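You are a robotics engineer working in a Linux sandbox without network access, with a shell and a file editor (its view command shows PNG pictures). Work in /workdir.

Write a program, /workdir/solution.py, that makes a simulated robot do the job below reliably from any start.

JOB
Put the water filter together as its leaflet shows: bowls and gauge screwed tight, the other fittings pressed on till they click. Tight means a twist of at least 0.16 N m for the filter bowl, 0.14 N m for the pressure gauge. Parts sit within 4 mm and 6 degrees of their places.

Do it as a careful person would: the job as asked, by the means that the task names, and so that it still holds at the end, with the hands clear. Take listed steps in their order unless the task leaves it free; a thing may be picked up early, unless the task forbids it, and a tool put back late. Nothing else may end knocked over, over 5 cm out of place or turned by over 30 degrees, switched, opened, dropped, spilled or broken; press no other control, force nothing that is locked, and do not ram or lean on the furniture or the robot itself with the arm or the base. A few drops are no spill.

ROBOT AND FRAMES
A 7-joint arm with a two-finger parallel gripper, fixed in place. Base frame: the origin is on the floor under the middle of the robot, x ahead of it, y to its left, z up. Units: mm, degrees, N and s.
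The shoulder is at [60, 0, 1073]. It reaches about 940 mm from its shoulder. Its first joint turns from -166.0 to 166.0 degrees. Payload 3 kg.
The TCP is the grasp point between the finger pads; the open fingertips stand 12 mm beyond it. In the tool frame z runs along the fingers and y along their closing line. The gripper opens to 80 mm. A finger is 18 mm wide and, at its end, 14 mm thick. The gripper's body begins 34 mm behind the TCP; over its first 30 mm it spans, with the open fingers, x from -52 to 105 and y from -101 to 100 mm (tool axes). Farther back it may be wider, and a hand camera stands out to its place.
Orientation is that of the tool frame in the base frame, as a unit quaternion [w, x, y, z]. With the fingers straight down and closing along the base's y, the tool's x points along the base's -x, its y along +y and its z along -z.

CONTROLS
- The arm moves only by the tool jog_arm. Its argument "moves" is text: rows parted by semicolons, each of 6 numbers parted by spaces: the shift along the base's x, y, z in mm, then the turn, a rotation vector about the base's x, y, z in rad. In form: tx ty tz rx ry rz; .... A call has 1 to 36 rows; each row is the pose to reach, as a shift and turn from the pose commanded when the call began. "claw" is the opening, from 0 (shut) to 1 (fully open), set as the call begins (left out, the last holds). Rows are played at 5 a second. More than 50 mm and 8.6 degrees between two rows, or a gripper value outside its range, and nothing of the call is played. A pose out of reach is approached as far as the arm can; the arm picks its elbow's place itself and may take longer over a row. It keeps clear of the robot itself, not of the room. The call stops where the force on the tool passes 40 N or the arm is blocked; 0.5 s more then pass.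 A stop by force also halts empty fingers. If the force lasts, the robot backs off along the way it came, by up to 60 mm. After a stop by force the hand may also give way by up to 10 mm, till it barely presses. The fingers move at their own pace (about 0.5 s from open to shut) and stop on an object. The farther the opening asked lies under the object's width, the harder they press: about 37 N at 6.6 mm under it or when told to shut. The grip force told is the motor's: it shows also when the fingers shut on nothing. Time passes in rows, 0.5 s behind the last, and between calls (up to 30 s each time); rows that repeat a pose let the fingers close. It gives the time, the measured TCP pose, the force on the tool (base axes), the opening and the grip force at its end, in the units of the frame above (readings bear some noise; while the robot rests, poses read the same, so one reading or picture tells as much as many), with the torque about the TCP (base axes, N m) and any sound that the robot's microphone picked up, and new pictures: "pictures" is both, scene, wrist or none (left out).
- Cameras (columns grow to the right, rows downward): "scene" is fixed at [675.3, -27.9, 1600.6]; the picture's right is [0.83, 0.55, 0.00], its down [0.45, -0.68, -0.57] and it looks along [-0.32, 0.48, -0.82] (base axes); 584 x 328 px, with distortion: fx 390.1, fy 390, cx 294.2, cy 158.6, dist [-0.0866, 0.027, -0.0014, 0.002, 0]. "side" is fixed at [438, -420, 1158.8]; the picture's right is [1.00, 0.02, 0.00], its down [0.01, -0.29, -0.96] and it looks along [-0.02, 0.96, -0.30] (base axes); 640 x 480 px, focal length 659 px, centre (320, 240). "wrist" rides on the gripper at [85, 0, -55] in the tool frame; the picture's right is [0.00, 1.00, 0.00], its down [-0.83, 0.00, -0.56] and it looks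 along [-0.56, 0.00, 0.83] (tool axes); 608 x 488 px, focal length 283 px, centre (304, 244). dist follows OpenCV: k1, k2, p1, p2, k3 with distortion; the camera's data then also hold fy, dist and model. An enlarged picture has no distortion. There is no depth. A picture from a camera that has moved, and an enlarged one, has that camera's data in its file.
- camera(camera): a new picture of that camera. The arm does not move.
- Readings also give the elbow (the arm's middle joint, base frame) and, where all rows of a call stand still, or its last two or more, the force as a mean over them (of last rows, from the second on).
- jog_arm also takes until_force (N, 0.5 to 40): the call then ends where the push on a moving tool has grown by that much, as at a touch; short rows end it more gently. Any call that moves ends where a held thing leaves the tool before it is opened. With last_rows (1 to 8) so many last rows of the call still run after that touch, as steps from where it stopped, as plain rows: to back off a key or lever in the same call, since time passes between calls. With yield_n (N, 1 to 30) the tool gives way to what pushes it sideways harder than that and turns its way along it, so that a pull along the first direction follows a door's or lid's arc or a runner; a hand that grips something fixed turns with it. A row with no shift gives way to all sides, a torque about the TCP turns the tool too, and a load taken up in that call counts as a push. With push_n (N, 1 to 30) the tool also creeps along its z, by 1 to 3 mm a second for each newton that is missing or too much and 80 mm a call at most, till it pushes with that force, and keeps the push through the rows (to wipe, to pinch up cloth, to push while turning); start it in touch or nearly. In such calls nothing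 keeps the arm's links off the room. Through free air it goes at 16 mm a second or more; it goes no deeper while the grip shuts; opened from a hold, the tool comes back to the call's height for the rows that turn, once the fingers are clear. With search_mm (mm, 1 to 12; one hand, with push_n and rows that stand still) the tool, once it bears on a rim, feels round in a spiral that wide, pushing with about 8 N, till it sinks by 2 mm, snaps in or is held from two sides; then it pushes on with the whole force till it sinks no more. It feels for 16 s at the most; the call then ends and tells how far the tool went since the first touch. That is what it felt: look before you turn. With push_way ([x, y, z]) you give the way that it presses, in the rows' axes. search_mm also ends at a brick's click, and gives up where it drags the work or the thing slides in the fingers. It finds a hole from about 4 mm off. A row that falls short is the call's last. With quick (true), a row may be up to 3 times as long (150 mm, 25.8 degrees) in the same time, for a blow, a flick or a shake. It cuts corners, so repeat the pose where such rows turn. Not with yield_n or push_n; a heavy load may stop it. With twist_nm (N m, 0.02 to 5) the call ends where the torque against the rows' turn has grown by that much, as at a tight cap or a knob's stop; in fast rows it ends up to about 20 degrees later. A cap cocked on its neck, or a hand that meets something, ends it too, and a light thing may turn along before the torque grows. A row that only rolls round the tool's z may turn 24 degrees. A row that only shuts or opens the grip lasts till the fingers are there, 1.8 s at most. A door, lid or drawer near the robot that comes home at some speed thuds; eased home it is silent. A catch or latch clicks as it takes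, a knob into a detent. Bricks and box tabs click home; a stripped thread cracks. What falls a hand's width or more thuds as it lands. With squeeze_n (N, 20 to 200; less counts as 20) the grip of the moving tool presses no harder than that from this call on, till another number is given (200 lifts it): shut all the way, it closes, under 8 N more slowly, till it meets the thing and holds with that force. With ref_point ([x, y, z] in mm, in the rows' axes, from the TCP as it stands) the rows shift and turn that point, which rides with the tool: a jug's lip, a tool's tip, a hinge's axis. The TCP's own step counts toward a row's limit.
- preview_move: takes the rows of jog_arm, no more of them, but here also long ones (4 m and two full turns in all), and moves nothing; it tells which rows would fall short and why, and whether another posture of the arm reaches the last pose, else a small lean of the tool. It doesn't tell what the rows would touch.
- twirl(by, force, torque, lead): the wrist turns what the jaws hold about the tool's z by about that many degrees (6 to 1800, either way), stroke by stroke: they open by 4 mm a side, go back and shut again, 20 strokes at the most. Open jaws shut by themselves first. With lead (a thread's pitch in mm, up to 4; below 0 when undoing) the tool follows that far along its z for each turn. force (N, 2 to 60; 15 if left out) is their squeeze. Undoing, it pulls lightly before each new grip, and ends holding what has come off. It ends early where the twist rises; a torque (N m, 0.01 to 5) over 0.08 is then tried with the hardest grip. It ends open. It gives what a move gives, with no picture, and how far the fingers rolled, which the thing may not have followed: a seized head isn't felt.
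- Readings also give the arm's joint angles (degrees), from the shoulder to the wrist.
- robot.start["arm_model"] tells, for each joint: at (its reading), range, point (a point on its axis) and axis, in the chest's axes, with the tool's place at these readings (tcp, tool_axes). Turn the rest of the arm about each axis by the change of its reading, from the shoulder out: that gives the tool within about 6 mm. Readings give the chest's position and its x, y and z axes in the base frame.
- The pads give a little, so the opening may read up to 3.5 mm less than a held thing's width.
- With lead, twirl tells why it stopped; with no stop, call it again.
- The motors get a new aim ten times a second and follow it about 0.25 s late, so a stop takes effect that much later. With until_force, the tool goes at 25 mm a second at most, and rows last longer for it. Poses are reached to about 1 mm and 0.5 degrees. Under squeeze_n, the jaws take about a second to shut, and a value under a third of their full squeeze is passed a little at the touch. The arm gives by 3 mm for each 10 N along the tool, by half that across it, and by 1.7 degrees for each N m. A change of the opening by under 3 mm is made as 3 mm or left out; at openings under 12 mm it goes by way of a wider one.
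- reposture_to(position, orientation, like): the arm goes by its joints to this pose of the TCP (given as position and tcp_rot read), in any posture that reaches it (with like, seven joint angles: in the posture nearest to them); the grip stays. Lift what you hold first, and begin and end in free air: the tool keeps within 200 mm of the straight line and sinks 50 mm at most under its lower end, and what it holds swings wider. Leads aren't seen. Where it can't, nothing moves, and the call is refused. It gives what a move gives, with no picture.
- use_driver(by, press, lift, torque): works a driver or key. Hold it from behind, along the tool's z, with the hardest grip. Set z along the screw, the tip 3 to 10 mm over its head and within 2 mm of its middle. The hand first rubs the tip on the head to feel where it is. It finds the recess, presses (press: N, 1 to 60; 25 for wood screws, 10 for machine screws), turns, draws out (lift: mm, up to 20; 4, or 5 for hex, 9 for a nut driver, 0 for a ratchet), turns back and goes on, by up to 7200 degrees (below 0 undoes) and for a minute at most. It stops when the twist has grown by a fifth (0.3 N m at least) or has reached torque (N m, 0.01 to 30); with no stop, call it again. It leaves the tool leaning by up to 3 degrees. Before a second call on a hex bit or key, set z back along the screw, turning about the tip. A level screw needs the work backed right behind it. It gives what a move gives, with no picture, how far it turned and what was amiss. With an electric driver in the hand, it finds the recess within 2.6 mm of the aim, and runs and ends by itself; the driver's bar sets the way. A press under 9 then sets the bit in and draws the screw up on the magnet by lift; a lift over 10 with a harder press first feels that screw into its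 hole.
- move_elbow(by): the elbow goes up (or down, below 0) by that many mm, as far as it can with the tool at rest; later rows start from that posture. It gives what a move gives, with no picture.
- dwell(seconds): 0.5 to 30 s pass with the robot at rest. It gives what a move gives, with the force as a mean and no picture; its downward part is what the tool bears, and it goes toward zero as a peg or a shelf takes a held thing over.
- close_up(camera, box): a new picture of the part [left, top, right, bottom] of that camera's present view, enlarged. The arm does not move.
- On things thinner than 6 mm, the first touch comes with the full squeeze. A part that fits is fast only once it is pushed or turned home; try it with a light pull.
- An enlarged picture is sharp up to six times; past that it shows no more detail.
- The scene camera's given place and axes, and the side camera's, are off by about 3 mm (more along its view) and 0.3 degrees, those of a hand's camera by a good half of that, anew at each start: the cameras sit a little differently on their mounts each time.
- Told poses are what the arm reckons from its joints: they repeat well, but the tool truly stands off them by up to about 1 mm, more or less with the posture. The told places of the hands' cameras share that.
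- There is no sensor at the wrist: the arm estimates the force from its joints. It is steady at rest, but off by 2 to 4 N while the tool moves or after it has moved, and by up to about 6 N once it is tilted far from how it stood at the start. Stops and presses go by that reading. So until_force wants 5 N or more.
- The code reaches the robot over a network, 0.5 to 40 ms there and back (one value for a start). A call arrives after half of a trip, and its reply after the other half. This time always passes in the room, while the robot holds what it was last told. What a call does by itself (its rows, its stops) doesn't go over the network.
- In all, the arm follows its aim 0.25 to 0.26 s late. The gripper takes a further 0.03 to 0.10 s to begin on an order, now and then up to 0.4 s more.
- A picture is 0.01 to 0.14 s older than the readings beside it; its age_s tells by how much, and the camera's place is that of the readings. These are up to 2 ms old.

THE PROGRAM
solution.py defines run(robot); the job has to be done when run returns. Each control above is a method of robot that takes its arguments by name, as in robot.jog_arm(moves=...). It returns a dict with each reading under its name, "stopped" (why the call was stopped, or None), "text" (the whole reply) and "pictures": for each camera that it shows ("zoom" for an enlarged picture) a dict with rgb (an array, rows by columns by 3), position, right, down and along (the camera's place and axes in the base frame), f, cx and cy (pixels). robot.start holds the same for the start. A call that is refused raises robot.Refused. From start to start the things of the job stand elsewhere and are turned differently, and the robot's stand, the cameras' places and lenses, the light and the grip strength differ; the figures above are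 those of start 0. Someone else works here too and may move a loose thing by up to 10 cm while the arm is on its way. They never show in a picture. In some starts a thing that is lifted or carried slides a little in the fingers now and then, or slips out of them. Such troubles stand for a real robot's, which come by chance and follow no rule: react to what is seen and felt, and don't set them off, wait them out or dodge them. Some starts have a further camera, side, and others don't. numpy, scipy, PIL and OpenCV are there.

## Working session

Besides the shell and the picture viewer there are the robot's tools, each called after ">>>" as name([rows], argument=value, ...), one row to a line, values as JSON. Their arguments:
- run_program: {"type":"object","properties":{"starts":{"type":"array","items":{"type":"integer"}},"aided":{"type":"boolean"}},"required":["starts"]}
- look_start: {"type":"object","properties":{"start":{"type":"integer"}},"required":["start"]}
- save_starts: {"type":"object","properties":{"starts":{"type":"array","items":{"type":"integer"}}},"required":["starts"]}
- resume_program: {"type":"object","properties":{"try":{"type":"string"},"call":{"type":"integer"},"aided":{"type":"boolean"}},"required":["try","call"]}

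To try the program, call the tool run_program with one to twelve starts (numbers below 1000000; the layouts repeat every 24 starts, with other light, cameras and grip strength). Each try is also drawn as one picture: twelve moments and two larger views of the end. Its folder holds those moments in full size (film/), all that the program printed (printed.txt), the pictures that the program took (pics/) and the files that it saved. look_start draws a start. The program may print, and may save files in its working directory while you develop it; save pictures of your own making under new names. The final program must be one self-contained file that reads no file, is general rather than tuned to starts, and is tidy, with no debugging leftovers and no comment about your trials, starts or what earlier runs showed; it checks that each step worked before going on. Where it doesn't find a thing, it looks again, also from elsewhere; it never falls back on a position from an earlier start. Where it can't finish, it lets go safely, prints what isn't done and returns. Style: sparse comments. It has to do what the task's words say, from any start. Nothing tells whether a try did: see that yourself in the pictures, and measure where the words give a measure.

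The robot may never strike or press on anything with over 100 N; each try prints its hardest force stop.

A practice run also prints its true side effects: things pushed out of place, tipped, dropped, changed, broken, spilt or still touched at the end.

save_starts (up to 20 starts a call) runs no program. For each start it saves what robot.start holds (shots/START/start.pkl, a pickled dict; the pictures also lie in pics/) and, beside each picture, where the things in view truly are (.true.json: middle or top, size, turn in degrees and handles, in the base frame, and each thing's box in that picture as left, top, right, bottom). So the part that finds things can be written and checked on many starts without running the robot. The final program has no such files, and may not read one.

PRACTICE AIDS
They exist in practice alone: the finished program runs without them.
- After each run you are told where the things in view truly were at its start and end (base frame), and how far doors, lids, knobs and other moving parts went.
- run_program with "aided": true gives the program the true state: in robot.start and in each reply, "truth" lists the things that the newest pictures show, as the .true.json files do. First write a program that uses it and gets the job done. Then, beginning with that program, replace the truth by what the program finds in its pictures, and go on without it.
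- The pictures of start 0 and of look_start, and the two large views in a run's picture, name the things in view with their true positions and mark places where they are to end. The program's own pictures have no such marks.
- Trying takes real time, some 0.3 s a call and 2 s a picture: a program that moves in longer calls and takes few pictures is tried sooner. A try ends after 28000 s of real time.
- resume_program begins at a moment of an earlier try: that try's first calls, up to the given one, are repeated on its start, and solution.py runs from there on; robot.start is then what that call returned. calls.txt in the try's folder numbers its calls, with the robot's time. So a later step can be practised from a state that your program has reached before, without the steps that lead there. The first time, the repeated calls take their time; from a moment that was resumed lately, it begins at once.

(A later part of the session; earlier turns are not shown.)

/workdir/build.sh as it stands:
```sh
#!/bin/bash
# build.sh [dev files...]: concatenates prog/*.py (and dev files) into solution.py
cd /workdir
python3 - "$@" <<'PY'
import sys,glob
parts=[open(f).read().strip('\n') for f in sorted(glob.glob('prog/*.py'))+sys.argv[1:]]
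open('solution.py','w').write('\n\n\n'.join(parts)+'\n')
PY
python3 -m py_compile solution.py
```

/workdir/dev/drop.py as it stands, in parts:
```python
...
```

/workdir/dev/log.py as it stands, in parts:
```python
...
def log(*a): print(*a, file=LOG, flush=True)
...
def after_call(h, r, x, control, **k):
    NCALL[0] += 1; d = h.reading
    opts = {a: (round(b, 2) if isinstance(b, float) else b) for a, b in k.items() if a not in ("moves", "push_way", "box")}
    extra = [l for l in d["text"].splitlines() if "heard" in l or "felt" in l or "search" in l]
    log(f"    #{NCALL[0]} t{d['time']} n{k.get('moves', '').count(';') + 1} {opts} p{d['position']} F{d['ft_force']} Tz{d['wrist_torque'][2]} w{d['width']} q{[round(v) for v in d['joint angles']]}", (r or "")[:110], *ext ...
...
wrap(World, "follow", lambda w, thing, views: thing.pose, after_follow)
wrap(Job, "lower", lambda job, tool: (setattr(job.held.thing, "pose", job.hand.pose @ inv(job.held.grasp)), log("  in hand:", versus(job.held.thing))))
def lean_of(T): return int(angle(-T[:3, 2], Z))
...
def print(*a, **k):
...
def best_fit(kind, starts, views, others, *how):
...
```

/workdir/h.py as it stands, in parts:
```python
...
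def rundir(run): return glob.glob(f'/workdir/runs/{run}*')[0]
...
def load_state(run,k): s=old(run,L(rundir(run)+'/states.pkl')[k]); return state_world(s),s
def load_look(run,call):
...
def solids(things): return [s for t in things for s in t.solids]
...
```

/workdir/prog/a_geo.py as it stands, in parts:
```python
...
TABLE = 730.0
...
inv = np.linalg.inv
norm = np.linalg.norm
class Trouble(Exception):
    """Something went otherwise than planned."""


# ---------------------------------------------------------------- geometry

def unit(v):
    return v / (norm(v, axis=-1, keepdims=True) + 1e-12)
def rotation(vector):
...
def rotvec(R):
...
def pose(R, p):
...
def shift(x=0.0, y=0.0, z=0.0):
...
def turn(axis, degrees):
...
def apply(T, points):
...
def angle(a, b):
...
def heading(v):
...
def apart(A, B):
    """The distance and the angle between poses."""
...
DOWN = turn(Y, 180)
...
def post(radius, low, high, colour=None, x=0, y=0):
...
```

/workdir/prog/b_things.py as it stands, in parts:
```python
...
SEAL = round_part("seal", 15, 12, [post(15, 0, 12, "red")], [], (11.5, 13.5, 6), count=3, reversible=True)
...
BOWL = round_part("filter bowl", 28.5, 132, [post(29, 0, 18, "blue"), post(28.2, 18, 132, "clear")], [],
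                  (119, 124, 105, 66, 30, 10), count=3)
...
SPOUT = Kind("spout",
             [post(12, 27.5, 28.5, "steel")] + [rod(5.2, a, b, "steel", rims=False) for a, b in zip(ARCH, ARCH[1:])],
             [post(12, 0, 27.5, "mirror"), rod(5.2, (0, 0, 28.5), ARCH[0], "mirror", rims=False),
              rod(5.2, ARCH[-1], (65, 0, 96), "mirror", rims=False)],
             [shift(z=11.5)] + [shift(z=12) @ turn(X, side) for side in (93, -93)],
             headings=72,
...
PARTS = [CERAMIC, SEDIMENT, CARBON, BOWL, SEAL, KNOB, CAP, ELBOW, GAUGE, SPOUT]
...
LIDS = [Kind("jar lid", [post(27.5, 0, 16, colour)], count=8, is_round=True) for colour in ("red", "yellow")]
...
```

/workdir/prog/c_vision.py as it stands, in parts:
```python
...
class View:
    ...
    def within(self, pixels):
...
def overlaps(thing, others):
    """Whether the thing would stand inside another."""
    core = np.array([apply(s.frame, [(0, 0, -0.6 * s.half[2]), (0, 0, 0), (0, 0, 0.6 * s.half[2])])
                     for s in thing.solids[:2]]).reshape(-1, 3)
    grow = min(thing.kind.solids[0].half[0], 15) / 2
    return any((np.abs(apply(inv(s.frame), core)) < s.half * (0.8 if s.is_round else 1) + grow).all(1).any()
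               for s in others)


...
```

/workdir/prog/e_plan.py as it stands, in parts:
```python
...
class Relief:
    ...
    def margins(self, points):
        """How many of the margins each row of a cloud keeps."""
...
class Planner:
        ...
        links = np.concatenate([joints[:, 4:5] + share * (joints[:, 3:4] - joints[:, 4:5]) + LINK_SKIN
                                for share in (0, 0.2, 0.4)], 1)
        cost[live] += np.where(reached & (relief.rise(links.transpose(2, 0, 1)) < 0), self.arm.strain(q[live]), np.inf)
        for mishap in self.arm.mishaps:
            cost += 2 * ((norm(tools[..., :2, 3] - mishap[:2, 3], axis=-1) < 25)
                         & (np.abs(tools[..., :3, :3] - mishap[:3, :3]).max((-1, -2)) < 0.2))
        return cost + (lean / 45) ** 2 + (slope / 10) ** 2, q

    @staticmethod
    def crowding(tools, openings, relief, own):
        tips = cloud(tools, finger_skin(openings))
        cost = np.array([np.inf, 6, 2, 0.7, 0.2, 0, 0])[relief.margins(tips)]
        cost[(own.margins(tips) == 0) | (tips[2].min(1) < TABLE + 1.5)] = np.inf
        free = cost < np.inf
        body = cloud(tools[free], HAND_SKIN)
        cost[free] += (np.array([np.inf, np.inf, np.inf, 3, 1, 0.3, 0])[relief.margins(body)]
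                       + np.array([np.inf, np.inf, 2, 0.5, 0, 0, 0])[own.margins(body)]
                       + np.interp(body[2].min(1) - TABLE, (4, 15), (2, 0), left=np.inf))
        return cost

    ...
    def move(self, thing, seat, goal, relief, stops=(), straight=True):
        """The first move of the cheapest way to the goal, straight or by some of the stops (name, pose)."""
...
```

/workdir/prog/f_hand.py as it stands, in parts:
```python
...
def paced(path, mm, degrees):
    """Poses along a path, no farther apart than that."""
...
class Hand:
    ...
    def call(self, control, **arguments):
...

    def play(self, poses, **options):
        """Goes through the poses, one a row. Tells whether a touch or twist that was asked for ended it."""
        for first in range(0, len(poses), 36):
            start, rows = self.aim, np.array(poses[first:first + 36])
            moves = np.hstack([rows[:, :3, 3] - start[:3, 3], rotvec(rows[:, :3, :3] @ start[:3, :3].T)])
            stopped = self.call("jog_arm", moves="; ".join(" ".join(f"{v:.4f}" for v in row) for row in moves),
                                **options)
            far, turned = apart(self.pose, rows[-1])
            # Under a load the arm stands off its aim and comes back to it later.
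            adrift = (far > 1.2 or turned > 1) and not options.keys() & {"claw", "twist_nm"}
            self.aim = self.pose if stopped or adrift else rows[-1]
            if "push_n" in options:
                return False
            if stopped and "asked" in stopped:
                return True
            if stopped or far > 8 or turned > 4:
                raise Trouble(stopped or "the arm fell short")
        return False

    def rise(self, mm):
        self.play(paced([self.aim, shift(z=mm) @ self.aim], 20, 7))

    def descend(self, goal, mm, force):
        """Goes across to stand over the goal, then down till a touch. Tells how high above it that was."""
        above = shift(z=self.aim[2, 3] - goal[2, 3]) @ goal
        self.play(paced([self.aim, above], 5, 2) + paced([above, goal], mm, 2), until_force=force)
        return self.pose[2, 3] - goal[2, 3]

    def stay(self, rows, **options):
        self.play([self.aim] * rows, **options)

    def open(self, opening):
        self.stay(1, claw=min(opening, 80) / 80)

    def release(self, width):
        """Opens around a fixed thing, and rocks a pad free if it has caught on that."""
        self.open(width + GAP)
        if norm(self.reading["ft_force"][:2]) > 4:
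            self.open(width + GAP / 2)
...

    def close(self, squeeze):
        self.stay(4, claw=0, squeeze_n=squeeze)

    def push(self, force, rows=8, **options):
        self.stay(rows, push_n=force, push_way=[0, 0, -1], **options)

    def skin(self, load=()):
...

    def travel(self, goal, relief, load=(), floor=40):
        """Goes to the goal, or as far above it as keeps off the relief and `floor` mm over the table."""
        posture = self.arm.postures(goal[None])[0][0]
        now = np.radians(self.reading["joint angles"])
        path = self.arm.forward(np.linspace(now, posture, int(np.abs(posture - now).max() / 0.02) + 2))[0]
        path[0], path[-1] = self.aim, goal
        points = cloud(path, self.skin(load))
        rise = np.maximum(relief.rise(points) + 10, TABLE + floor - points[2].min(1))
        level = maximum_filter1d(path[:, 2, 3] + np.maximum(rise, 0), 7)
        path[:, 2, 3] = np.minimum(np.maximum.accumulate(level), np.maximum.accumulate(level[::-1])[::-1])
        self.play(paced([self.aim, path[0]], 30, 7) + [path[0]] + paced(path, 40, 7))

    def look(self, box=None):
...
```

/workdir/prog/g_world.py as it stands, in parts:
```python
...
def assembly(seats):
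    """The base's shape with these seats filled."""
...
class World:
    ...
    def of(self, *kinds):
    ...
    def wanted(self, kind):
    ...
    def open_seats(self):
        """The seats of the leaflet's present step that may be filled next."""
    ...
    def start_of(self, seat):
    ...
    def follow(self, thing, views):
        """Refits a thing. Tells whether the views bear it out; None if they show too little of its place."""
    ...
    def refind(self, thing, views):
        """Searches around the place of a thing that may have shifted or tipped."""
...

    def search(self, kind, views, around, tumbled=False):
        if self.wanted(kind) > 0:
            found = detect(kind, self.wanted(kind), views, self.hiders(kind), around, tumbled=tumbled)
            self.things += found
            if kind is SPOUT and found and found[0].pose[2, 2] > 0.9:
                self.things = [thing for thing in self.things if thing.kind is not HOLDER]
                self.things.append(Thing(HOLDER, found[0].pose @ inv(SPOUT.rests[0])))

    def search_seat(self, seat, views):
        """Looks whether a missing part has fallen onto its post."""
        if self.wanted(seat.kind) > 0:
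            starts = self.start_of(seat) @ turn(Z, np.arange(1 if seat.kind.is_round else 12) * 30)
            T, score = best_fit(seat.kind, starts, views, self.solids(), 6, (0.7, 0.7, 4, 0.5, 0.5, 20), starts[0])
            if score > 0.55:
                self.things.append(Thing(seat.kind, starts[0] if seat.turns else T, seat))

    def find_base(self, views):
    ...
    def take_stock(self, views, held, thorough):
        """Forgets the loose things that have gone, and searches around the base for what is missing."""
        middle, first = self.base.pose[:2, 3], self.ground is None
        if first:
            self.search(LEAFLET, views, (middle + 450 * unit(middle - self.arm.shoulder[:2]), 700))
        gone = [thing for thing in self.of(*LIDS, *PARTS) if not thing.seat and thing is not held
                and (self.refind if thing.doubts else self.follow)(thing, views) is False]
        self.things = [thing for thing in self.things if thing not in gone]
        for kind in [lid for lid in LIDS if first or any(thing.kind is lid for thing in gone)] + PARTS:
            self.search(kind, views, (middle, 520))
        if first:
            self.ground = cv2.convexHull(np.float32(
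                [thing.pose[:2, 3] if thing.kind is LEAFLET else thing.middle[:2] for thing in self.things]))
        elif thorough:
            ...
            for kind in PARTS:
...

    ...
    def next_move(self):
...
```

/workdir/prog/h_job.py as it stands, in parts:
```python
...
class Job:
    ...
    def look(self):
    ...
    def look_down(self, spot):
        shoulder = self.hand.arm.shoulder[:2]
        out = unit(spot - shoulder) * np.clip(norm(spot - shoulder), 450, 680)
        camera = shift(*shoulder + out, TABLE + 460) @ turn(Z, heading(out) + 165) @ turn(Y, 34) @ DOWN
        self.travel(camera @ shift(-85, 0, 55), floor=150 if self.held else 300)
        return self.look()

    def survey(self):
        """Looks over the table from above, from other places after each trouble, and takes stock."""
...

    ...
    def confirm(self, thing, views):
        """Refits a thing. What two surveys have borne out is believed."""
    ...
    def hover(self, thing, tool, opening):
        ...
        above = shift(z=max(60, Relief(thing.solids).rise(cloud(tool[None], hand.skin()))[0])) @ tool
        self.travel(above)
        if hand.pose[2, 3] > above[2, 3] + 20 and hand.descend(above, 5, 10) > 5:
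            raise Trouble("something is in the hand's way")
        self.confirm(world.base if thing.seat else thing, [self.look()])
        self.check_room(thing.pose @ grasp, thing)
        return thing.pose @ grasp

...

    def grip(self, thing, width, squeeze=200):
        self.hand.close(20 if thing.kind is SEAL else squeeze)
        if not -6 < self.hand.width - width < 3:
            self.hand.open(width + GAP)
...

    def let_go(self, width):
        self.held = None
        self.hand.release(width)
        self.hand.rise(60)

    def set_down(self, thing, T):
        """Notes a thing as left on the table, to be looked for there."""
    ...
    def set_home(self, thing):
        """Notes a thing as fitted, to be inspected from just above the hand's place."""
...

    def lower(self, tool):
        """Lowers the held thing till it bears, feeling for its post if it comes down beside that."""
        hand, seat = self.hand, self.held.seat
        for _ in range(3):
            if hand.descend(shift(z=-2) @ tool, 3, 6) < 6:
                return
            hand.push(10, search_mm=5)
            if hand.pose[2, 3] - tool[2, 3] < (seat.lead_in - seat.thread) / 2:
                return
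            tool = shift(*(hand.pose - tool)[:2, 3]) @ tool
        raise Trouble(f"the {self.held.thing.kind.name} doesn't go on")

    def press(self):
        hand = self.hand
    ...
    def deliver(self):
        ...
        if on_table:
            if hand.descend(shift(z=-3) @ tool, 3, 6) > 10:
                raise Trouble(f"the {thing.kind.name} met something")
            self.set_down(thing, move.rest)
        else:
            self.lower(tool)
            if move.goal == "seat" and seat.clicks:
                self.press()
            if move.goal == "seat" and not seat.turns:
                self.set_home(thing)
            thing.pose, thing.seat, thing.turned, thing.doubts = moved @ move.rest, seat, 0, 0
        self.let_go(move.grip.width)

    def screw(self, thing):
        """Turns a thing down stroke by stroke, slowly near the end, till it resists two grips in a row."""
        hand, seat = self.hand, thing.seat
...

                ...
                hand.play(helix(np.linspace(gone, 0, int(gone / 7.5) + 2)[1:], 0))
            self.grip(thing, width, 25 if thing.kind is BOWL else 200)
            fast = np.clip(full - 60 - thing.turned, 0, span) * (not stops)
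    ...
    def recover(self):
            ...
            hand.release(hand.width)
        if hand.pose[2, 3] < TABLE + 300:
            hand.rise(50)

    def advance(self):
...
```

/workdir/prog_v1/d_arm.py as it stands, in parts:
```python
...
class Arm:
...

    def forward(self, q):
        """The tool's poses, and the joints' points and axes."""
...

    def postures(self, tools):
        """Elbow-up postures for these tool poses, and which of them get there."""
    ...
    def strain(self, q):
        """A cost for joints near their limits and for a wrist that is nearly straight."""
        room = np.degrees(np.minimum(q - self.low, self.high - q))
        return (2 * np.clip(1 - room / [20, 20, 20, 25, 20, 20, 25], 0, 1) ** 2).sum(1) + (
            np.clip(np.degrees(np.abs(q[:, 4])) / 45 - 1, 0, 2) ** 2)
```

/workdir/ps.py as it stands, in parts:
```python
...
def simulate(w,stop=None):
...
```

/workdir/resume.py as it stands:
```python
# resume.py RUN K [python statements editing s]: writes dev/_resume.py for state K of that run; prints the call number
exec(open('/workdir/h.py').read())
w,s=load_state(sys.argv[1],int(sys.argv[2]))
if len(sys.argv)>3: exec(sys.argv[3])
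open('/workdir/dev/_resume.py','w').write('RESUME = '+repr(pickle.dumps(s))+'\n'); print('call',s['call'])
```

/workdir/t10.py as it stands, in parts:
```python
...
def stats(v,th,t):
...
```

```bash
cd /workdir && cp -r prog prog_v2 && python3 - <<'E'
import re
def sub(f, a, b):
    s=open('prog/'+f).read(); assert s.count(a)==1,(f,a,s.count(a)); open('prog/'+f,'w').write(s.replace(a,b))
sub('a_geo.py','''    """Something went otherwise than planned."""
''','''    """Something went otherwise than planned."""


class FellShort(Trouble):
    """The arm's joints didn't allow a move."""
''')
sub('f_hand.py','''    def play(self, poses, **options):
        """Goes through the poses, one a row. Tells whether a touch or twist that was asked for ended it."""
        for first in range(0, len(poses), 36):
            start, rows = self.aim, np.array(poses[first:first + 36])
            moves = np.hstack([rows[:, :3, 3] - start[:3, 3], rotvec(rows[:, :3, :3] @ start[:3, :3].T)])
            stopped = self.call("jog_arm", moves="; ".join(" ".join(f"{v:.4f}" for v in row) for row in moves),
                                **options)
            far, turned = apart(self.pose, rows[-1])
''','''    def moves(self, poses):
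        poses = np.array(poses)
        rows = np.hstack([poses[:, :3, 3] - self.aim[:3, 3], rotvec(poses[:, :3, :3] @ self.aim[:3, :3].T)])
        return "; ".join(" ".join(f"{value:.4f}" for value in row) for row in rows)

    def can_play(self, poses):
        self.call("preview_move", moves=self.moves(poses[::-1 - len(poses) // 36][::-1]))
        return "fall short" not in self.reading["text"]

    def play(self, poses, **options):
        """Goes through the poses, one a row. Tells whether a touch, twist or search that was asked for ended it."""
        for first in range(0, len(poses), 36):
            rows = poses[first:first + 36]
            stopped = self.call("jog_arm", moves=self.moves(rows), **options)
            far, turned = apart(self.pose, rows[-1])
''')
sub('f_hand.py','''            if "push_n" in options:
                return False
            if stopped and "asked" in stopped:
                return True
            if stopped or far > 8 or turned > 4:
                raise Trouble(stopped or "the arm fell short")
        return False

    def rise(self, mm):
        self.play(paced([self.aim, shift(z=mm) @ self.aim], 20, 7))
''','''            if "push_n" in options:
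                return "two sides" in (stopped or "")
            if stopped and "asked" in stopped:
                return True
            if stopped:
                raise Trouble(stopped)
            if "out of reach" in self.reading["text"] and (far > 4 or turned > 3):
                raise FellShort("the arm fell short")
        return False

    def rise(self, mm, back=0):
        """Backs off along the fingers, then rises."""
        clear = self.aim @ shift(z=-back)
        self.play(paced([self.aim, clear, shift(z=mm) @ clear], 20, 7))

    def unwind(self):
        """Rises as far as the joints allow, and takes a plain posture high over the table."""
        with suppress(FellShort):
            self.rise(max(0, TABLE + 330 - self.aim[2, 3]))
        goal = shift(*self.arm.within(self.aim[:2, 3]), TABLE + 380) @ turn(Z, self.arm.bearing(self.aim)) @ DOWN
        x, y, z, w = Rotation.from_matrix(goal[:3, :3]).as_quat()
        stopped = self.call("reposture_to", position=goal[:3, 3].tolist(), orientation=[w, x, y, z],
                            like=np.degrees(self.arm.postures(goal[None])[0][0]).tolist())
        self.aim = self.pose
        if stopped:
            raise Trouble(stopped)
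''')
sub('f_hand.py','''        self.stay(rows, push_n=force, push_way=[0, 0, -1], **options)
''','''        return self.play([self.aim] * rows, push_n=force, push_way=[0, 0, -1], **options)
''')
sub('f_hand.py','''    def travel(self, goal, relief, load=(), floor=40):
        """Goes to the goal, or as far above it as keeps off the relief and `floor` mm over the table."""
''','''    def way_to(self, goal, relief, load, floor):
        """A way to the goal, or to as far above it as keeps off the relief and `floor` mm over the table."""
''')
sub('f_hand.py','''        self.play(paced([self.aim, path[0]], 30, 7) + [path[0]] + paced(path, 40, 7))
''','''        return paced([self.aim, path[0]], 30, 7) + [path[0]] + paced(path, 40, 7)

    def travel(self, *whither):
        if not self.can_play(self.way_to(*whither)):
            self.unwind()
        self.play(self.way_to(*whither))
''')
sub('f_hand.py','''    def close(self, squeeze):''','''    def close(self, squeeze):''')
sub('f_hand.py','''        goal = shift(*self.arm.within(self.aim[:2, 3]), TABLE + 380) @ turn(Z, self.arm.bearing(self.aim)) @ DOWN
''','''        goal = self.arm.over(self.aim[:2, 3], 380) @ DOWN
''')
sub('d_arm.py','''    def forward(self, q):''','''    def over(self, spot, height):
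        """A frame in easy reach at that height over the table near the spot, its x away from the shoulder."""
        out = spot - self.shoulder[:2]
        return shift(*self.shoulder[:2], TABLE + height) @ turn(Z, heading(out)) @ shift(np.clip(norm(out), 450, 680))

    def forward(self, q):''')
sub('d_arm.py','''        return (2 * np.clip(1 - room / [20, 20, 20, 25, 20, 20, 25], 0, 1) ** 2).sum(1) + (''','''        return (2 * np.clip(1 - room / [20, 20, 20, 25, 20, 55, 25], 0, 1) ** 2).sum(1) + (''')
sub('h_job.py','''        shoulder = self.hand.arm.shoulder[:2]
        out = unit(spot - shoulder) * np.clip(norm(spot - shoulder), 450, 680)
        camera = shift(*shoulder + out, TABLE + 460) @ turn(Z, heading(out) + 165) @ turn(Y, 34) @ DOWN
''','''        camera = self.hand.arm.over(spot, 460) @ turn(Z, 165) @ turn(Y, 34) @ DOWN
''')
sub('h_job.py','''    def survey(self):''','''    def look_across(self, tool):
        """A picture with the hand at that place, turned a quarter to the easier side."""
        arm = self.hand.arm
        poses = pose(rotation(np.outer((-1, 1), Z) * np.pi / 2) @ tool[:3, :3], tool[:3, 3])
        q, reached = arm.postures(poses)
        self.travel(poses[np.where(reached, arm.strain(q), np.inf).argmin()])
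        return self.look()

    def survey(self):''')
sub('h_job.py','''        self.travel(above)
        if hand.pose''','''        views = [self.look_across(above)] if thing.kind is SPOUT else []
        self.travel(above)
        if hand.pose''')
sub('h_job.py','''        self.confirm(world.base if thing.seat else thing, [self.look()])
''','''        views.append(self.look())
        if thing.seat:
            self.confirm(world.base, views)
        if not thing.seat or thing.kind is SPOUT:
            self.confirm(thing, views)
''')
sub('h_job.py','''    def grip(self, thing, width, squeeze=200):
        self.hand.close(20 if thing.kind is SEAL else squeeze)
''','''    def grip(self, thing, width, squeeze=60):
        self.hand.close(20 if thing.kind is SEAL else squeeze)
''')
sub('h_job.py','25 if thing.kind is BOWL else 200','25 if thing.kind is BOWL else 60')
sub('h_job.py','''    def let_go(self, width):
        self.held = None
        self.hand.release(width)
        self.hand.rise(60)
''','''    def let_go(self, width, back=0):
        self.held = None
        self.hand.release(width)
        self.hand.rise(60, back)
''')
sub('h_job.py','''        self.let_go(move.grip.width)
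''','''        self.let_go(move.grip.width, back=35 * (move.goal == "stub"))
''')
sub('h_job.py','''        hand, seat = self.hand, self.held.seat
        for _ in range(3):
            if hand.descend(shift(z=-2) @ tool, 3, 6) < 6:
                return
            hand.push(10, search_mm=5)
            if hand.pose[2, 3] - tool[2, 3] < (seat.lead_in - seat.thread) / 2:
                return
            tool = shift(*(hand.pose - tool)[:2, 3]) @ tool
        raise Trouble(f"the {self.held.thing.kind.name} doesn't go on")
''','''        hand, seat = self.hand, self.held.seat
        for _ in range(3):
            if hand.descend(shift(z=-2) @ tool, 3, 6) < 6 or hand.push(10, search_mm=5):
                return
            if hand.pose[2, 3] - tool[2, 3] < (seat.lead_in - seat.thread) / 2:
                return
            tool = shift(*(hand.pose - tool)[:2, 3]) @ tool
        # A bowl may hang in its thread by now, so the screwing has to tell.
        if seat.kind is not BOWL:
            raise Trouble(f"the {seat.kind.name} doesn't go on")
''')
sub('h_job.py','if hand.descend(shift(z=-3) @ tool, 3, 6) > 10:','if hand.descend(shift(z=-3) @ tool, 3, 6) > 20:')
sub('h_job.py','''        if hand.pose[2, 3] < TABLE + 300:
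            hand.rise(50)
''','''        hand.unwind()
''')
sub('g_world.py','''    def search(self, kind, views, around, tumbled=False):''','''    def is_there(self, thing, views):
        if thing.seat:
            return thing.doubts < 2
        return self.refind(thing, views) if thing.doubts else self.follow(thing, views) is not False

    def search(self, kind, views, around, tumbled=False):''')
sub('g_world.py','''        gone = [thing for thing in self.of(*LIDS, *PARTS) if not thing.seat and thing is not held
                and (self.refind if thing.doubts else self.follow)(thing, views) is False]
''','''        gone = [thing for thing in self.of(*LIDS, *PARTS) if thing is not held and not self.is_there(thing, views)]
''')
sub('c_vision.py','''    """Whether the thing would stand inside another."""''','''    """Whether the thing would stand inside another. It may stand on a block or around a post."""''')
sub('c_vision.py','''    return any((np.abs(apply(inv(s.frame), core)) < s.half * (0.8 if s.is_round else 1) + grow).all(1).any()
               for s in others)
''','''    sizes = (0.8 * s.half + grow if s.colour and s.half[2] > 1 else s.half * (not s.is_round) for s in others)
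    return any((np.abs(apply(inv(s.frame), core)) < size).all(1).any() for s, size in zip(others, sizes))
''')
sub('e_plan.py','''    @staticmethod
    def crowding(tools, openings, relief, own):''','''    def crowding(self, tools, openings, relief, own):''')
sub('e_plan.py','''        cost[(own.margins(tips) == 0) | (tips[2].min(1) < TABLE + 1.5)] = np.inf
''','''        # A finger has room under the spout's arch.
        cost[(own.margins(tips) == 0) & (self.kind is not SPOUT) | (tips[2].min(1) < TABLE + 1.5)] = np.inf
''')
E
cat >> h.py <<'E'
def surveys(run):
    """[(calls of the 4 looks)] for each survey in the log"""
    out=[]; cur=None
    for l in open(rundir(run)+'/log.txt'):
        if l.startswith('survey'): cur=[]; out.append(cur)
        elif l[0]=='[': cur=None
        elif cur is not None and "'wrist'}" in l and 'box' not in l and "'camera'" not in l: cur.append(int(re.search(r'#(\d+)',l)[1]))
    return [c[-4:] for c in out if len(c)>=4]
E
export OMP_NUM_THREADS=1; cat > t17.py <<'E'
exec(open('/workdir/h.py').read())
w,s=load_state('030_start80',136); t=w.of(SPOUT)[0]; T0=t.pose
import ps
E
sed -i 's/^import ps$/exec(open("ps.py").read().split("\\n",1)[1].split("if __name__")[0])/' t17.py; cat >> t17.py <<'E'
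for rest in SPOUT.rests[1:]:
  for yaw in range(0,360,60):
    w,s=load_state('030_start80',136); t=w.of(SPOUT)[0]; t.pose=shift(300,330,TABLE)@turn(Z,yaw)@shift(*-apply(rest,SPOUT.middle)[:2])@rest
    m=w.next_move(); o=m and m.goal=='stub' and round(heading((inv(w.base.pose)@m.target)[:2,0]))
    print(yaw,o,simulate(w),flush=True)
E
python3 t17.py
```

```text
0 -90 sp>p8(10,82) sp OK2
60 -90 sp>p7(10,82) sp OK2
120 -90 sp>p7(10,82) sp OK2
180 -90 sp>p9(10,82) sp OK2
240 -90 sp>p8(3,89) sp OK2
300 -90 sp>p8(3,89) sp OK2
0 60 sp>p9(10,82) sp OK2
60 False sp>t12(12,12) sp>p8(10,82) sp OK3
120 60 sp>p9(10,82) sp OK2
180 60 sp>p9(3,89) sp OK2
240 60 sp>p8(10,82) sp OK2
300 60 sp>p8(10,82) sp OK2
```

```bash
cd /workdir && python3 - <<'E'
def sub(f, a, b):
    s=open('prog/'+f).read(); assert s.count(a)==1,(f,a,s.count(a)); open('prog/'+f,'w').write(s.replace(a,b))
sub('h_job.py','''    def lower(self, tool):
        """Lowers the held thing till it bears, feeling for its post if it comes down beside that."""''','''    def lower(self, tool, force=10):
        """Lowers the held thing till it bears, feeling for its post if it comes down beside that."""''')
sub('h_job.py','hand.push(10, search_mm=5)','hand.push(force, search_mm=5)')
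sub('h_job.py','''            self.set_down(thing, move.rest)
        else:
            self.lower(tool)
            if move.goal == "seat" and seat.clicks:
                self.press()
            if move.goal == "seat" and not seat.turns:
                self.set_home(thing)
            thing.pose, thing.seat, thing.turned, thing.doubts = moved @ move.rest, seat, 0, 0
''','''            self.set_down(thing, move.rest)
        elif move.goal == "stub":
            self.lower(shift(z=5) @ tool, force=4)
        else:
            self.lower(tool)
            if seat.clicks:
                self.press()
            if not seat.turns:
                self.set_home(thing)
        if not on_table:
            thing.pose, thing.seat, thing.turned, thing.doubts = moved @ move.rest, seat, 0, 0
''')
E
sed -i 's/wrap(Job, "lower", lambda job, tool:/wrap(Job, "lower", lambda job, tool, **k:/; s/ w{d\[.width.\]} q/ w{d["width"]} g{d["grip_force"]:.0f} q/' dev/log.py; sed -i "s/w{d\[\"width\"\]} g{d\[\"grip_force\"\]:.0f}/w{d['width']} g{d['grip_force']:.0f}/" dev/log.py; python3 resume.py 030_start80 108 && ./build.sh dev/log.py dev/_resume.py
```

```text
call 732
```

>>> resume_program(try="030_start80", call=732, aided=true)

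```text
start 80: the program ran to its end; ended at 1893 s after 39 calls; force stops 0; side effects: none; picture: runs/034_start80/film.png
truly, at the start (base frame, mm): filter base middle [495.0, 431.0, 770.0], turned -45.0 degrees; cartridge seal middle [347.0, 325.0, 736.0], turned 142.0 degrees; sediment cartridge middle [330.0, 417.0, 777.0], turned 13.0 degrees; cartridge seal middle [546.0, 605.0, 736.0], turned -145.0 degrees; carbon cartridge middle [575.0, 537.0, 777.0], turned 173.0 degrees; cartridge seal middle [671.0, 328.0, 736.0], turned 155.0 degrees; ceramic cartridge middle [235.0, 425.0, 777.0], turned -48.0 degrees; filter bowl middle [664.0, 451.0, 758.0], turned 107.0 degrees; filter bowl middle [410.0, 267.0, 758.0], turned -172.0 degrees; filter bowl middle [601.0, 238.0, 758.0], turned 21.0 degrees; inlet elbow middle [350.0, 521.0, 740.0], turned 71.0 degrees; pressure gauge middle [213.0, 498.0, 744.0], turned 62.0 degrees; drain cap middle [172.0, 416.0, 740.0], turned -100.0 degrees; tap knob middle [263.0, 313.0, 742.0], turned 111.0 degrees; filter spout middle [489.0, 169.0, 815.0], turned -45.0 degrees; jar lid middle [173.0, 612.0, 738.0], turned 45.0 degrees
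truly, at the end (base frame, mm): filter base middle [490.0, 427.0, 770.0], turned -47.0 degrees; cartridge seal middle [509.0, 444.0, 784.0], turned 35.0 degrees; sediment cartridge middle [451.0, 506.0, 837.0], turned 72.0 degrees; cartridge seal middle [567.0, 383.0, 784.0], turned 174.0 degrees; carbon cartridge middle [509.0, 444.0, 837.0], turned 172.0 degrees; cartridge seal middle [451.0, 506.0, 784.0], turned -146.0 degrees; ceramic cartridge middle [567.0, 382.0, 837.0], turned 178.0 degrees; filter bowl middle [567.0, 382.0, 828.0], turned 123.0 degrees; filter bowl middle [451.0, 506.0, 828.0], turned -76.0 degrees; filter bowl middle [509.0, 444.0, 828.0], turned 89.0 degrees; inlet elbow middle [384.0, 479.0, 778.0], turned -46.0 degrees; pressure gauge middle [424.0, 436.0, 776.0], turned -150.0 degrees; drain cap middle [460.0, 398.0, 772.0], turned 109.0 degrees; tap knob middle [495.0, 360.0, 774.0], turned -55.0 degrees; filter spout middle [551.0, 301.0, 836.0], turned -46.0 degrees; spout holder middle [485.0, 171.0, 743.0], turned -44.0 degrees
The filter is put together.
```

```bash
cd /workdir && cat > v.sh <<'E'
#!/bin/bash
# v.sh RUN [grep -v pattern]: compact log
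grep -v "^\[\|${2:-pictures\|preview}" /workdir/runs/$1*/log.txt | sed 's/np.float64//g; s/  */ /g; s/ -0\. / 0 /g; s/ 0\. / 0 /g; s/the commanded.*//; s/the force on the tool changed by as much as was asked/TOUCH/; s/stopped in //; s/ t[0-9.]* n/ n/; s/until_force/uf/; s/follow filter base/base/; s/ Tz[-0-9.]*//' | tr -d "'," | cut -c1-${W:-140}
E
chmod +x v.sh; sed -i 's/^    NCALL\[0\] += 1; d = h.reading$/    NCALL[0] += 1; d = h.reading\n    if control == "preview_move":\n        if "short" in d["text"]: log("  PREVIEW", d["text"][:150])\n        return/' dev/log.py; ./v.sh 034 | grep -v "{} p" | cut -c1-125; tail -3 runs/034*/calls.txt
```

```text
take spout at [568.7 176.9 738.2] -> stub cost 7.8 lean 1082 grip 3
 #733 n1 {claw: 0.26} p[355.3 320.5 1099.9] F[-2.2 -0.4 0.0] w20.2 g0 q[64 -35 -17 157 -41 29 -132] 
 #740 n13 {uf: 8} p[562.0 208.9 745.4] F[-1.0 0.4 -1.3] w20.2 g0 q[34 37 -11 118 23 36 -164] 
 #741 n4 {claw: 0 squeeze_n: 60} p[561.8 209.6 745.4] F[-1.9 -0.5 0.5] w9.0 g34 q[34 37 -11 118 23 36 -164] 
deliver spout stub
 #744 n1 {position: [561.567545402203 208.95116944203122 1110.0] orientation: [(6.004360941978249e-17) (-0.1960867259783087) 
 base True score 0.61 share 0.29 moved [ 1.6 0.6 0 ] 0.2 err [ 1.2 -0.6 0 ] tilt 0.0/0 yaw -46.7/-47.0
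 #747 n7 {uf: 8} p[533.3 315.9 849.2] F[-1.4 -0.8 -5.5] w9.0 g34 q[18 38 -4 117 88 85 25] 
 base True score 0.61 share 0.29 moved [-0.2 -0.2 0 ] 0.0 err [ 1. -0.9 0 ] tilt 0.0/0 yaw -46.7/-47.0
 in hand: err [0.6 2.5 1.2] tilt 0.2/1 yaw 13.7/13.0
 #749 n8 {uf: 6} p[532.6 315.7 828.0] F[-1.1 -0.5 -6.2] w9.0 g33 q[17 42 -4 115 89 85 24] 
 #750 n1 {claw: 0.26} p[532.6 315.7 828.0] F[-1.2 -0.5 -5.6] w19.8 g0 q[17 42 -4 115 89 85 24] 
take spout at [560.1 328.3 836.9] -> seat cost 0.0 lean 00 grip 0
 #752 n1 {claw: 0.26} p[540.8 281.7 892.8] F[-0.5 -0.9 -6.5] w19.8 g0 q[15 32 -6 120 85 87 28] 
 #759 n13 {uf: 8} p[534.9 322.0 891.8] F[-1.7 -0.2 0.3] w19.8 g0 q[43 19 -9 122 4 39 18] 
 #760 n4 {claw: 0 squeeze_n: 60} p[534.9 322.3 892.0] F[-2.0 1.3 0.5] w9.7 g34 q[43 19 -9 122 4 39 18] 
deliver spout seat
 base True score 0.63 share 0.20 moved [ 0.8 -1.1 0 ] 0.0 err [ 0.4 -0.4 0 ] tilt 0.0/0 yaw -46.6/-47.0
 in hand: err [ 0 -0.1 0.6] tilt 0.5/0 yaw -46.8/-46.0
 #764 n14 {uf: 6} p[535.3 318.4 903.5] F[-1.2 0.2 1.7] w9.7 g34 q[52 18 -18 123 8 40 76] row 11: TOUCH; 
 #765 n8 {push_n: 10 search_mm: 5} p[533.4 319.7 890.7] F[-1.4 -0.2 -0.1] w9.7 g34 q[51 20 -17 122 9 40 75] row 8: it sank an
 #766 n5 {push_n: 2} p[533.4 319.7 890.7] F[-1.6 -0.3 1.9] w9.7 g34 q[51 20 -17 122 9 40 75] 
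 #767 n1 {claw: 0.26} p[533.5 319.7 889.6] F[-1.9 0.0 -0.5] w20.5 g0 q[51 20 -17 122 9 40 75] 
 base True score 0.63 share 0.21 moved [-0.2 0.4 0 ] 0.0 err [ 0.2 0 0 ] tilt 0.0/0 yaw -46.6/-47.0
 fit seat spout score 0.44>0.50 share 0.69 by [ 1.1 -0.1 0.2] [0.1 0.4 1.5] err [ 2.1 -0.9 -1. ] tilt 0.4/0 yaw -45.1/-46.0
 #770 n1 {claw: 0.38} p[533.5 319.9 949.5] F[-1.2 0.5 0.0] w30.6 g0 q[52 13 -18 121 5 47 77] 
PRINT The filter is put together.
769 1890.4 s jog_arm
770 1892.1 s jog_arm
771 1893.2 s jog_arm
```

```bash
cd /workdir && export OMP_NUM_THREADS=1; cat > t18.py <<'E'
exec(open('/workdir/h.py').read())
CENTRE = {"filter base": (0,0,40), "seal": (0,0,6), "filter bowl": (0,0,66), "spout": (29.75,0,73), "inlet elbow": (7,0,16)}
def versus(thing,truth):
    c = apply(thing.pose, CENTRE.get(thing.kind.name, thing.kind.middle))
    ts = [t for t in truth if thing.kind.name in t["name"]]
    if not ts: return "none"
    t = min(ts, key=lambda t: norm(c - t["centre"]))
    return f"at {c.round()} err {c - t['centre']} tilt {angle(thing.pose[:3,2], Z):.0f}/{t['tilt']}"
if __name__=='__main__':
  for a in sys.argv[1:]:
    run,call=a.split(':'); cs=[c for c in surveys(run) if int(call) in c][0]
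    Ls=[load_look(run,c) for c in cs]; views=[l[0] for l in Ls]; truth=[t for l in Ls for t in l[3]['truth']]
    w=Ls[-1][1]; w.find_base(views); n=list(w.things); t0=time.time(); w.take_stock(views,Ls[-1][2],True)
    print(a,f'{time.time()-t0:.0f}s',[(t.kind.name,bool(t.seat),versus(t,truth)) for t in w.things if t not in n],'missing',[k.name for k in PARTS if w.wanted(k)>0],flush=True)
E
cat > t19.py <<'E'
exec(open('/workdir/h.py').read())
import collections
S=collections.defaultdict(list)
for run in sys.argv[1:]:
  for cs in surveys(run):
    Ls=[load_look(run,c) for c in cs]; views=[l[0] for l in Ls]; w=Ls[-1][1]
    if not w.base or not w.done or w.ground is None or not w.find_base(views): continue
    def score(seat):
        starts = w.start_of(seat) @ turn(Z, np.arange(1 if seat.kind.is_round else 12) * 30)
        return best_fit(seat.kind, starts, views, w.solids(), 6, (0.7, 0.7, 4, 0.5, 0.5, 20), starts[0])[1]
    for seat in w.open_seats(): S[seat.kind.name,'empty'].append(score(seat))
    seat=w.done.pop(); w.base.kind=assembly(w.done); S[seat.kind.name,'full'].append(score(seat))
for k in sorted(S): print(k,len(S[k]),np.percentile(S[k],[0,10,50,90,100]).round(2).tolist())
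E
grep -B4 "not to be seen" runs/0{22,28,30}*/log.txt | grep -o "runs/[^/]*\|#[0-9]*" | tr '\n' ' ' | sed 's/runs\///g' | awk '{for(i=1;i<=NF;i++) if($i ~ /^#/) l=r":"substr($i,2); else {if($i!=r && l) print l; r=$i}} END{print l}' | tr '\n' ' '
(python3 t18.py 030_start81:181 030_start81:191 030_start81:289 > tmp/o1.txt 2>&1 &) ; python3 t19.py 030_start7{2,3,7,8} 030_start80 028_start{50,67,68,70}; sleep 100; cat tmp/o1.txt
```

```text
022_start52:11 022_start60:12 028_start63:450 030_start81:289 ('carbon cartridge', 'empty') 6 [0.02, 0.03, 0.05, 0.09, 0.09]
('carbon cartridge', 'full') 6 [0.68, 0.74, 0.8, 0.84, 0.85]
('ceramic cartridge', 'empty') 10 [0.0, 0.0, 0.0, 0.0, 0.02]
('ceramic cartridge', 'full') 1 [0.79, 0.79, 0.79, 0.79, 0.79]
('drain cap', 'empty') 2 [0.0, 0.0, 0.0, 0.0, 0.0]
('drain cap', 'full') 1 [0.91, 0.91, 0.91, 0.91, 0.91]
('filter bowl', 'empty') 29 [0.09, 0.1, 0.11, 0.15, 0.16]
('filter bowl', 'full') 28 [0.54, 0.58, 0.64, 0.68, 0.71]
('inlet elbow', 'empty') 22 [0.02, 0.03, 0.06, 0.14, 0.23]
('inlet elbow', 'full') 10 [0.72, 0.78, 0.85, 0.9, 0.92]
('pressure gauge', 'empty') 2 [0.0, 0.0, 0.0, 0.0, 0.0]
('pressure gauge', 'full') 2 [0.88, 0.88, 0.89, 0.9, 0.9]
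('seal', 'empty') 3 [0.0, 0.0, 0.0, 0.0, 0.0]
('seal', 'full') 6 [0.5, 0.51, 0.76, 0.8, 0.82]
('sediment cartridge', 'empty') 6 [0.02, 0.02, 0.03, 0.06, 0.09]
('sediment cartridge', 'full') 5 [0.77, 0.81, 0.9, 0.95, 0.95]
('spout', 'empty') 10 [0.2, 0.2, 0.23, 0.27, 0.29]
('tap knob', 'empty') 1 [0.0, 0.0, 0.0, 0.0, 0.0]
('tap knob', 'full') 21 [0.84, 0.87, 0.96, 0.97, 0.97]
030_start81:181 94s [('filter bowl', False, 'at [257. 526. 827.] err [-1.7  2.3 -0.8] tilt 1/0')] missing []
030_start81:191 91s [('filter bowl', False, 'at [257. 526. 828.] err [-1.9  1.6  0.1] tilt 0/0')] missing []
030_start81:289 86s [('filter bowl', False, 'at [567. 430. 758.] err [-1.   2.6  0.5] tilt 90/90'), ('filter bowl', False, 'at [258. 527. 828.] err [-0.6  2.5 -0.1] tilt 1/0')] missing []
```

```bash
cd /workdir && export OMP_NUM_THREADS=1; sed -i 's/if score > 0.55:/if score > 0.42:/' prog/g_world.py
(python3 ps.py $(seq 0 11) > tmp/o1.txt 2>&1 &) ; python3 ps.py $(seq 12 23) > tmp/o2.txt 2>&1; sleep 20; cat tmp/o1.txt tmp/o2.txt | sed 's/ s s s / /; s/ W K O / /' | cut -c1-200
```

```text
0 28s O K W B>t7(7,7) B4(45,44) B>t8(39,52) B B>t11(14,0) B4(45,45) G/5:52 cap4(22,22) kn E>t12(45,30) E4(22,22) sp OK18
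1 22s B B>t8(0,0) B4(52,37) B>t8(0,0) B4(45,44) G/6:38 cap6(22,22) kn3(14,14) E>t14(2,2) E>t11(45,30) E4(22,22) sp OK18
2 28s BASE>t1(22,22)[r632 a1] K O W B4(52,37) B>t6(7,82) B B>t8(7,7) B3(52,37) G/7:52 cap5(22,22) kn E>t10(29,45) E sp OK18
3 21s O K>t5(37,37) K W B B4(52,37) B>t12(15,0) B4(45,44) G/5:52 cap4(22,22) kn E>t10(22,52) E sp OK17
4 26s s s s3(7,7) B>t11(22,67) B B>t8(0,0) B4(52,37) B>t8(7,7) B4(52,37) G/5:45 cap5(22,22) kn E>t13(5,5) E>t10(30,45) E sp OK19
5 27s W B>t9(7,7) O K B4(52,37) B6(30,59) B>t8(0,0) B4(52,37) G/7:52 cap5(22,22) kn E>t11(45,30) E4(22,22) sp OK17
6 29s s s s4(7,7) O K W B>t7(0,0) B4(45,44) B>t8(0,0) B4(45,44) B>t8(7,7) B4(45,44) G/7:30 cap5(22,22) kn E>t15(7,7) E>t11(30,45) E4(22,22) sp OK19
7 27s kn>t4(15,15) O K W B4(52,37) B4(52,37) B>t9(15,0) B3(52,37) G/5:52 cap4(22,22) kn E>t13(5,5) E>t10(30,45) E sp OK18
8 27s s s s4(0,0) W B>t9(7,7) O K B4(45,44) B6(29,60) B>t7(15,75) B G/7:52 cap5(22,22) kn E>t14(7,7) E>t11(30,45) E4(30,30) sp OK18
9 27s s s s4(15,14) O W K B8(37,52) B>t8(7,7) B4(52,37) B>t10(26,67) B G/7:52 cap>t8(22,22) cap4(22,22) kn E>t13(22,52) E4(22,22) sp OK18
10 25s B4(52,37) B>t8(7,7) B4(52,37) B5(44,44) G/4:52 cap6(22,22) kn E>t11(29,45) E3(22,22) sp OK16
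11 31s O kn>t4(15,15) K E>t25(5,5) W B>t7(7,82) B B>t8(0,89) B B>t10(14,15) B4(52,37) G/5:52 cap6(22,22) kn E>t12(22,52) E3(22,22) sp OK20
12 38s K W O B>t7(7,7) B3(52,37) B>t8(0,0) B4(52,37) B>t8(7,7) B3(52,37) G4(15,15)/7:45 cap5(22,22) kn4(15,15) E>t14(9,9) E>t10(30,45) E3(22,22) sp OK19
13 30s O>t4(22,22) O W K B4(52,37) G>t8(22,22) B5(52,37) B>t8(7,7) B4(52,37) G/5:52 cap3(22,22) kn E>t10(30,45) E sp OK18
14 39s O W K B>t8(7,7) cap>t9(0,0) B4(45,44) B>t8(7,7) B4(52,37) B>t10(7,7) B4(37,52) G/7:45 cap5(22,22) kn E>t10(30,45) E4(22,22) sp OK19
15 24s BASE>t1(22,22)[r678 a3] s s W>t3(7,7) s W O K3(30,29) B B B>t8(7,7) B3(52,37) G/5:52 cap4(22,22) kn E>t14(5,5) E>t10(30,45) E3(22,22) sp OK19
16 29s s s s4(30,29) O K W B>t6(15,75) B B>t9(0,0) B4(52,37) B>t9(21,75) B G/5:52 cap6(22,22) kn E>t11(22,52) E sp OK18
17 31s s s s6(0,0) K W O B4(52,37) B>t9(7,82) B B>t9(0,0) B4(52,37) G/7:52 cap>t8(7,7) cap5(22,22) kn3(15,14) E>t14(7,7) E>t10(30,45) E3(22,22) sp OK19
18 18s W O K B4(52,37) B5(45,45) B>t9(7,7) B4(45,45) G/5:52 cap4(22,22) kn E>t10(30,45) E3(22,22) sp OK16
19 19s W O B>t13(16,7) K B B4(52,37) B>t6(15,75) B G/5:52 cap4(22,22) kn E>t13(0,0) E>t10(30,45) E3(30,29) sp OK18
20 32s BASE>t1(0,0)[r702 a42] s s s5(22,22) K>t4(30,30) K E>t17(37,30) W B>t10(26,67) O B B7(52,37) B>t7(0,0) B4(52,37) G/5:45 cap4(22,22) kn E>t6(0,0) E sp OK20
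21 31s K O W B>t6(15,75) B B>t7(14,75) B B>t8(26,67) B G/7:45 cap7(30,29) kn E>t13(0,0) E>t10(30,45) E3(22,22) sp OK19
22 34s BASE>t1(22,22)[r662 a2] B>t15(14,0) O W K B4(52,37) B>t8(7,7) B4(52,37) B>t9(7,7) B4(52,37) G/5:52 cap>t7(7,7) cap4(22,22) kn E>t13(0,0) E>t10(30,45) E sp OK21
23 21s W O K B4(52,37) B5(45,44)/4:60 B>t9(7,7) B4(45,45) G/4:52 cap3(22,22) kn E>t10(22,52) E sp OK16
```

```bash
cd /workdir && ./build.sh dev/log.py dev/drop.py
```

```text
(no output)
```

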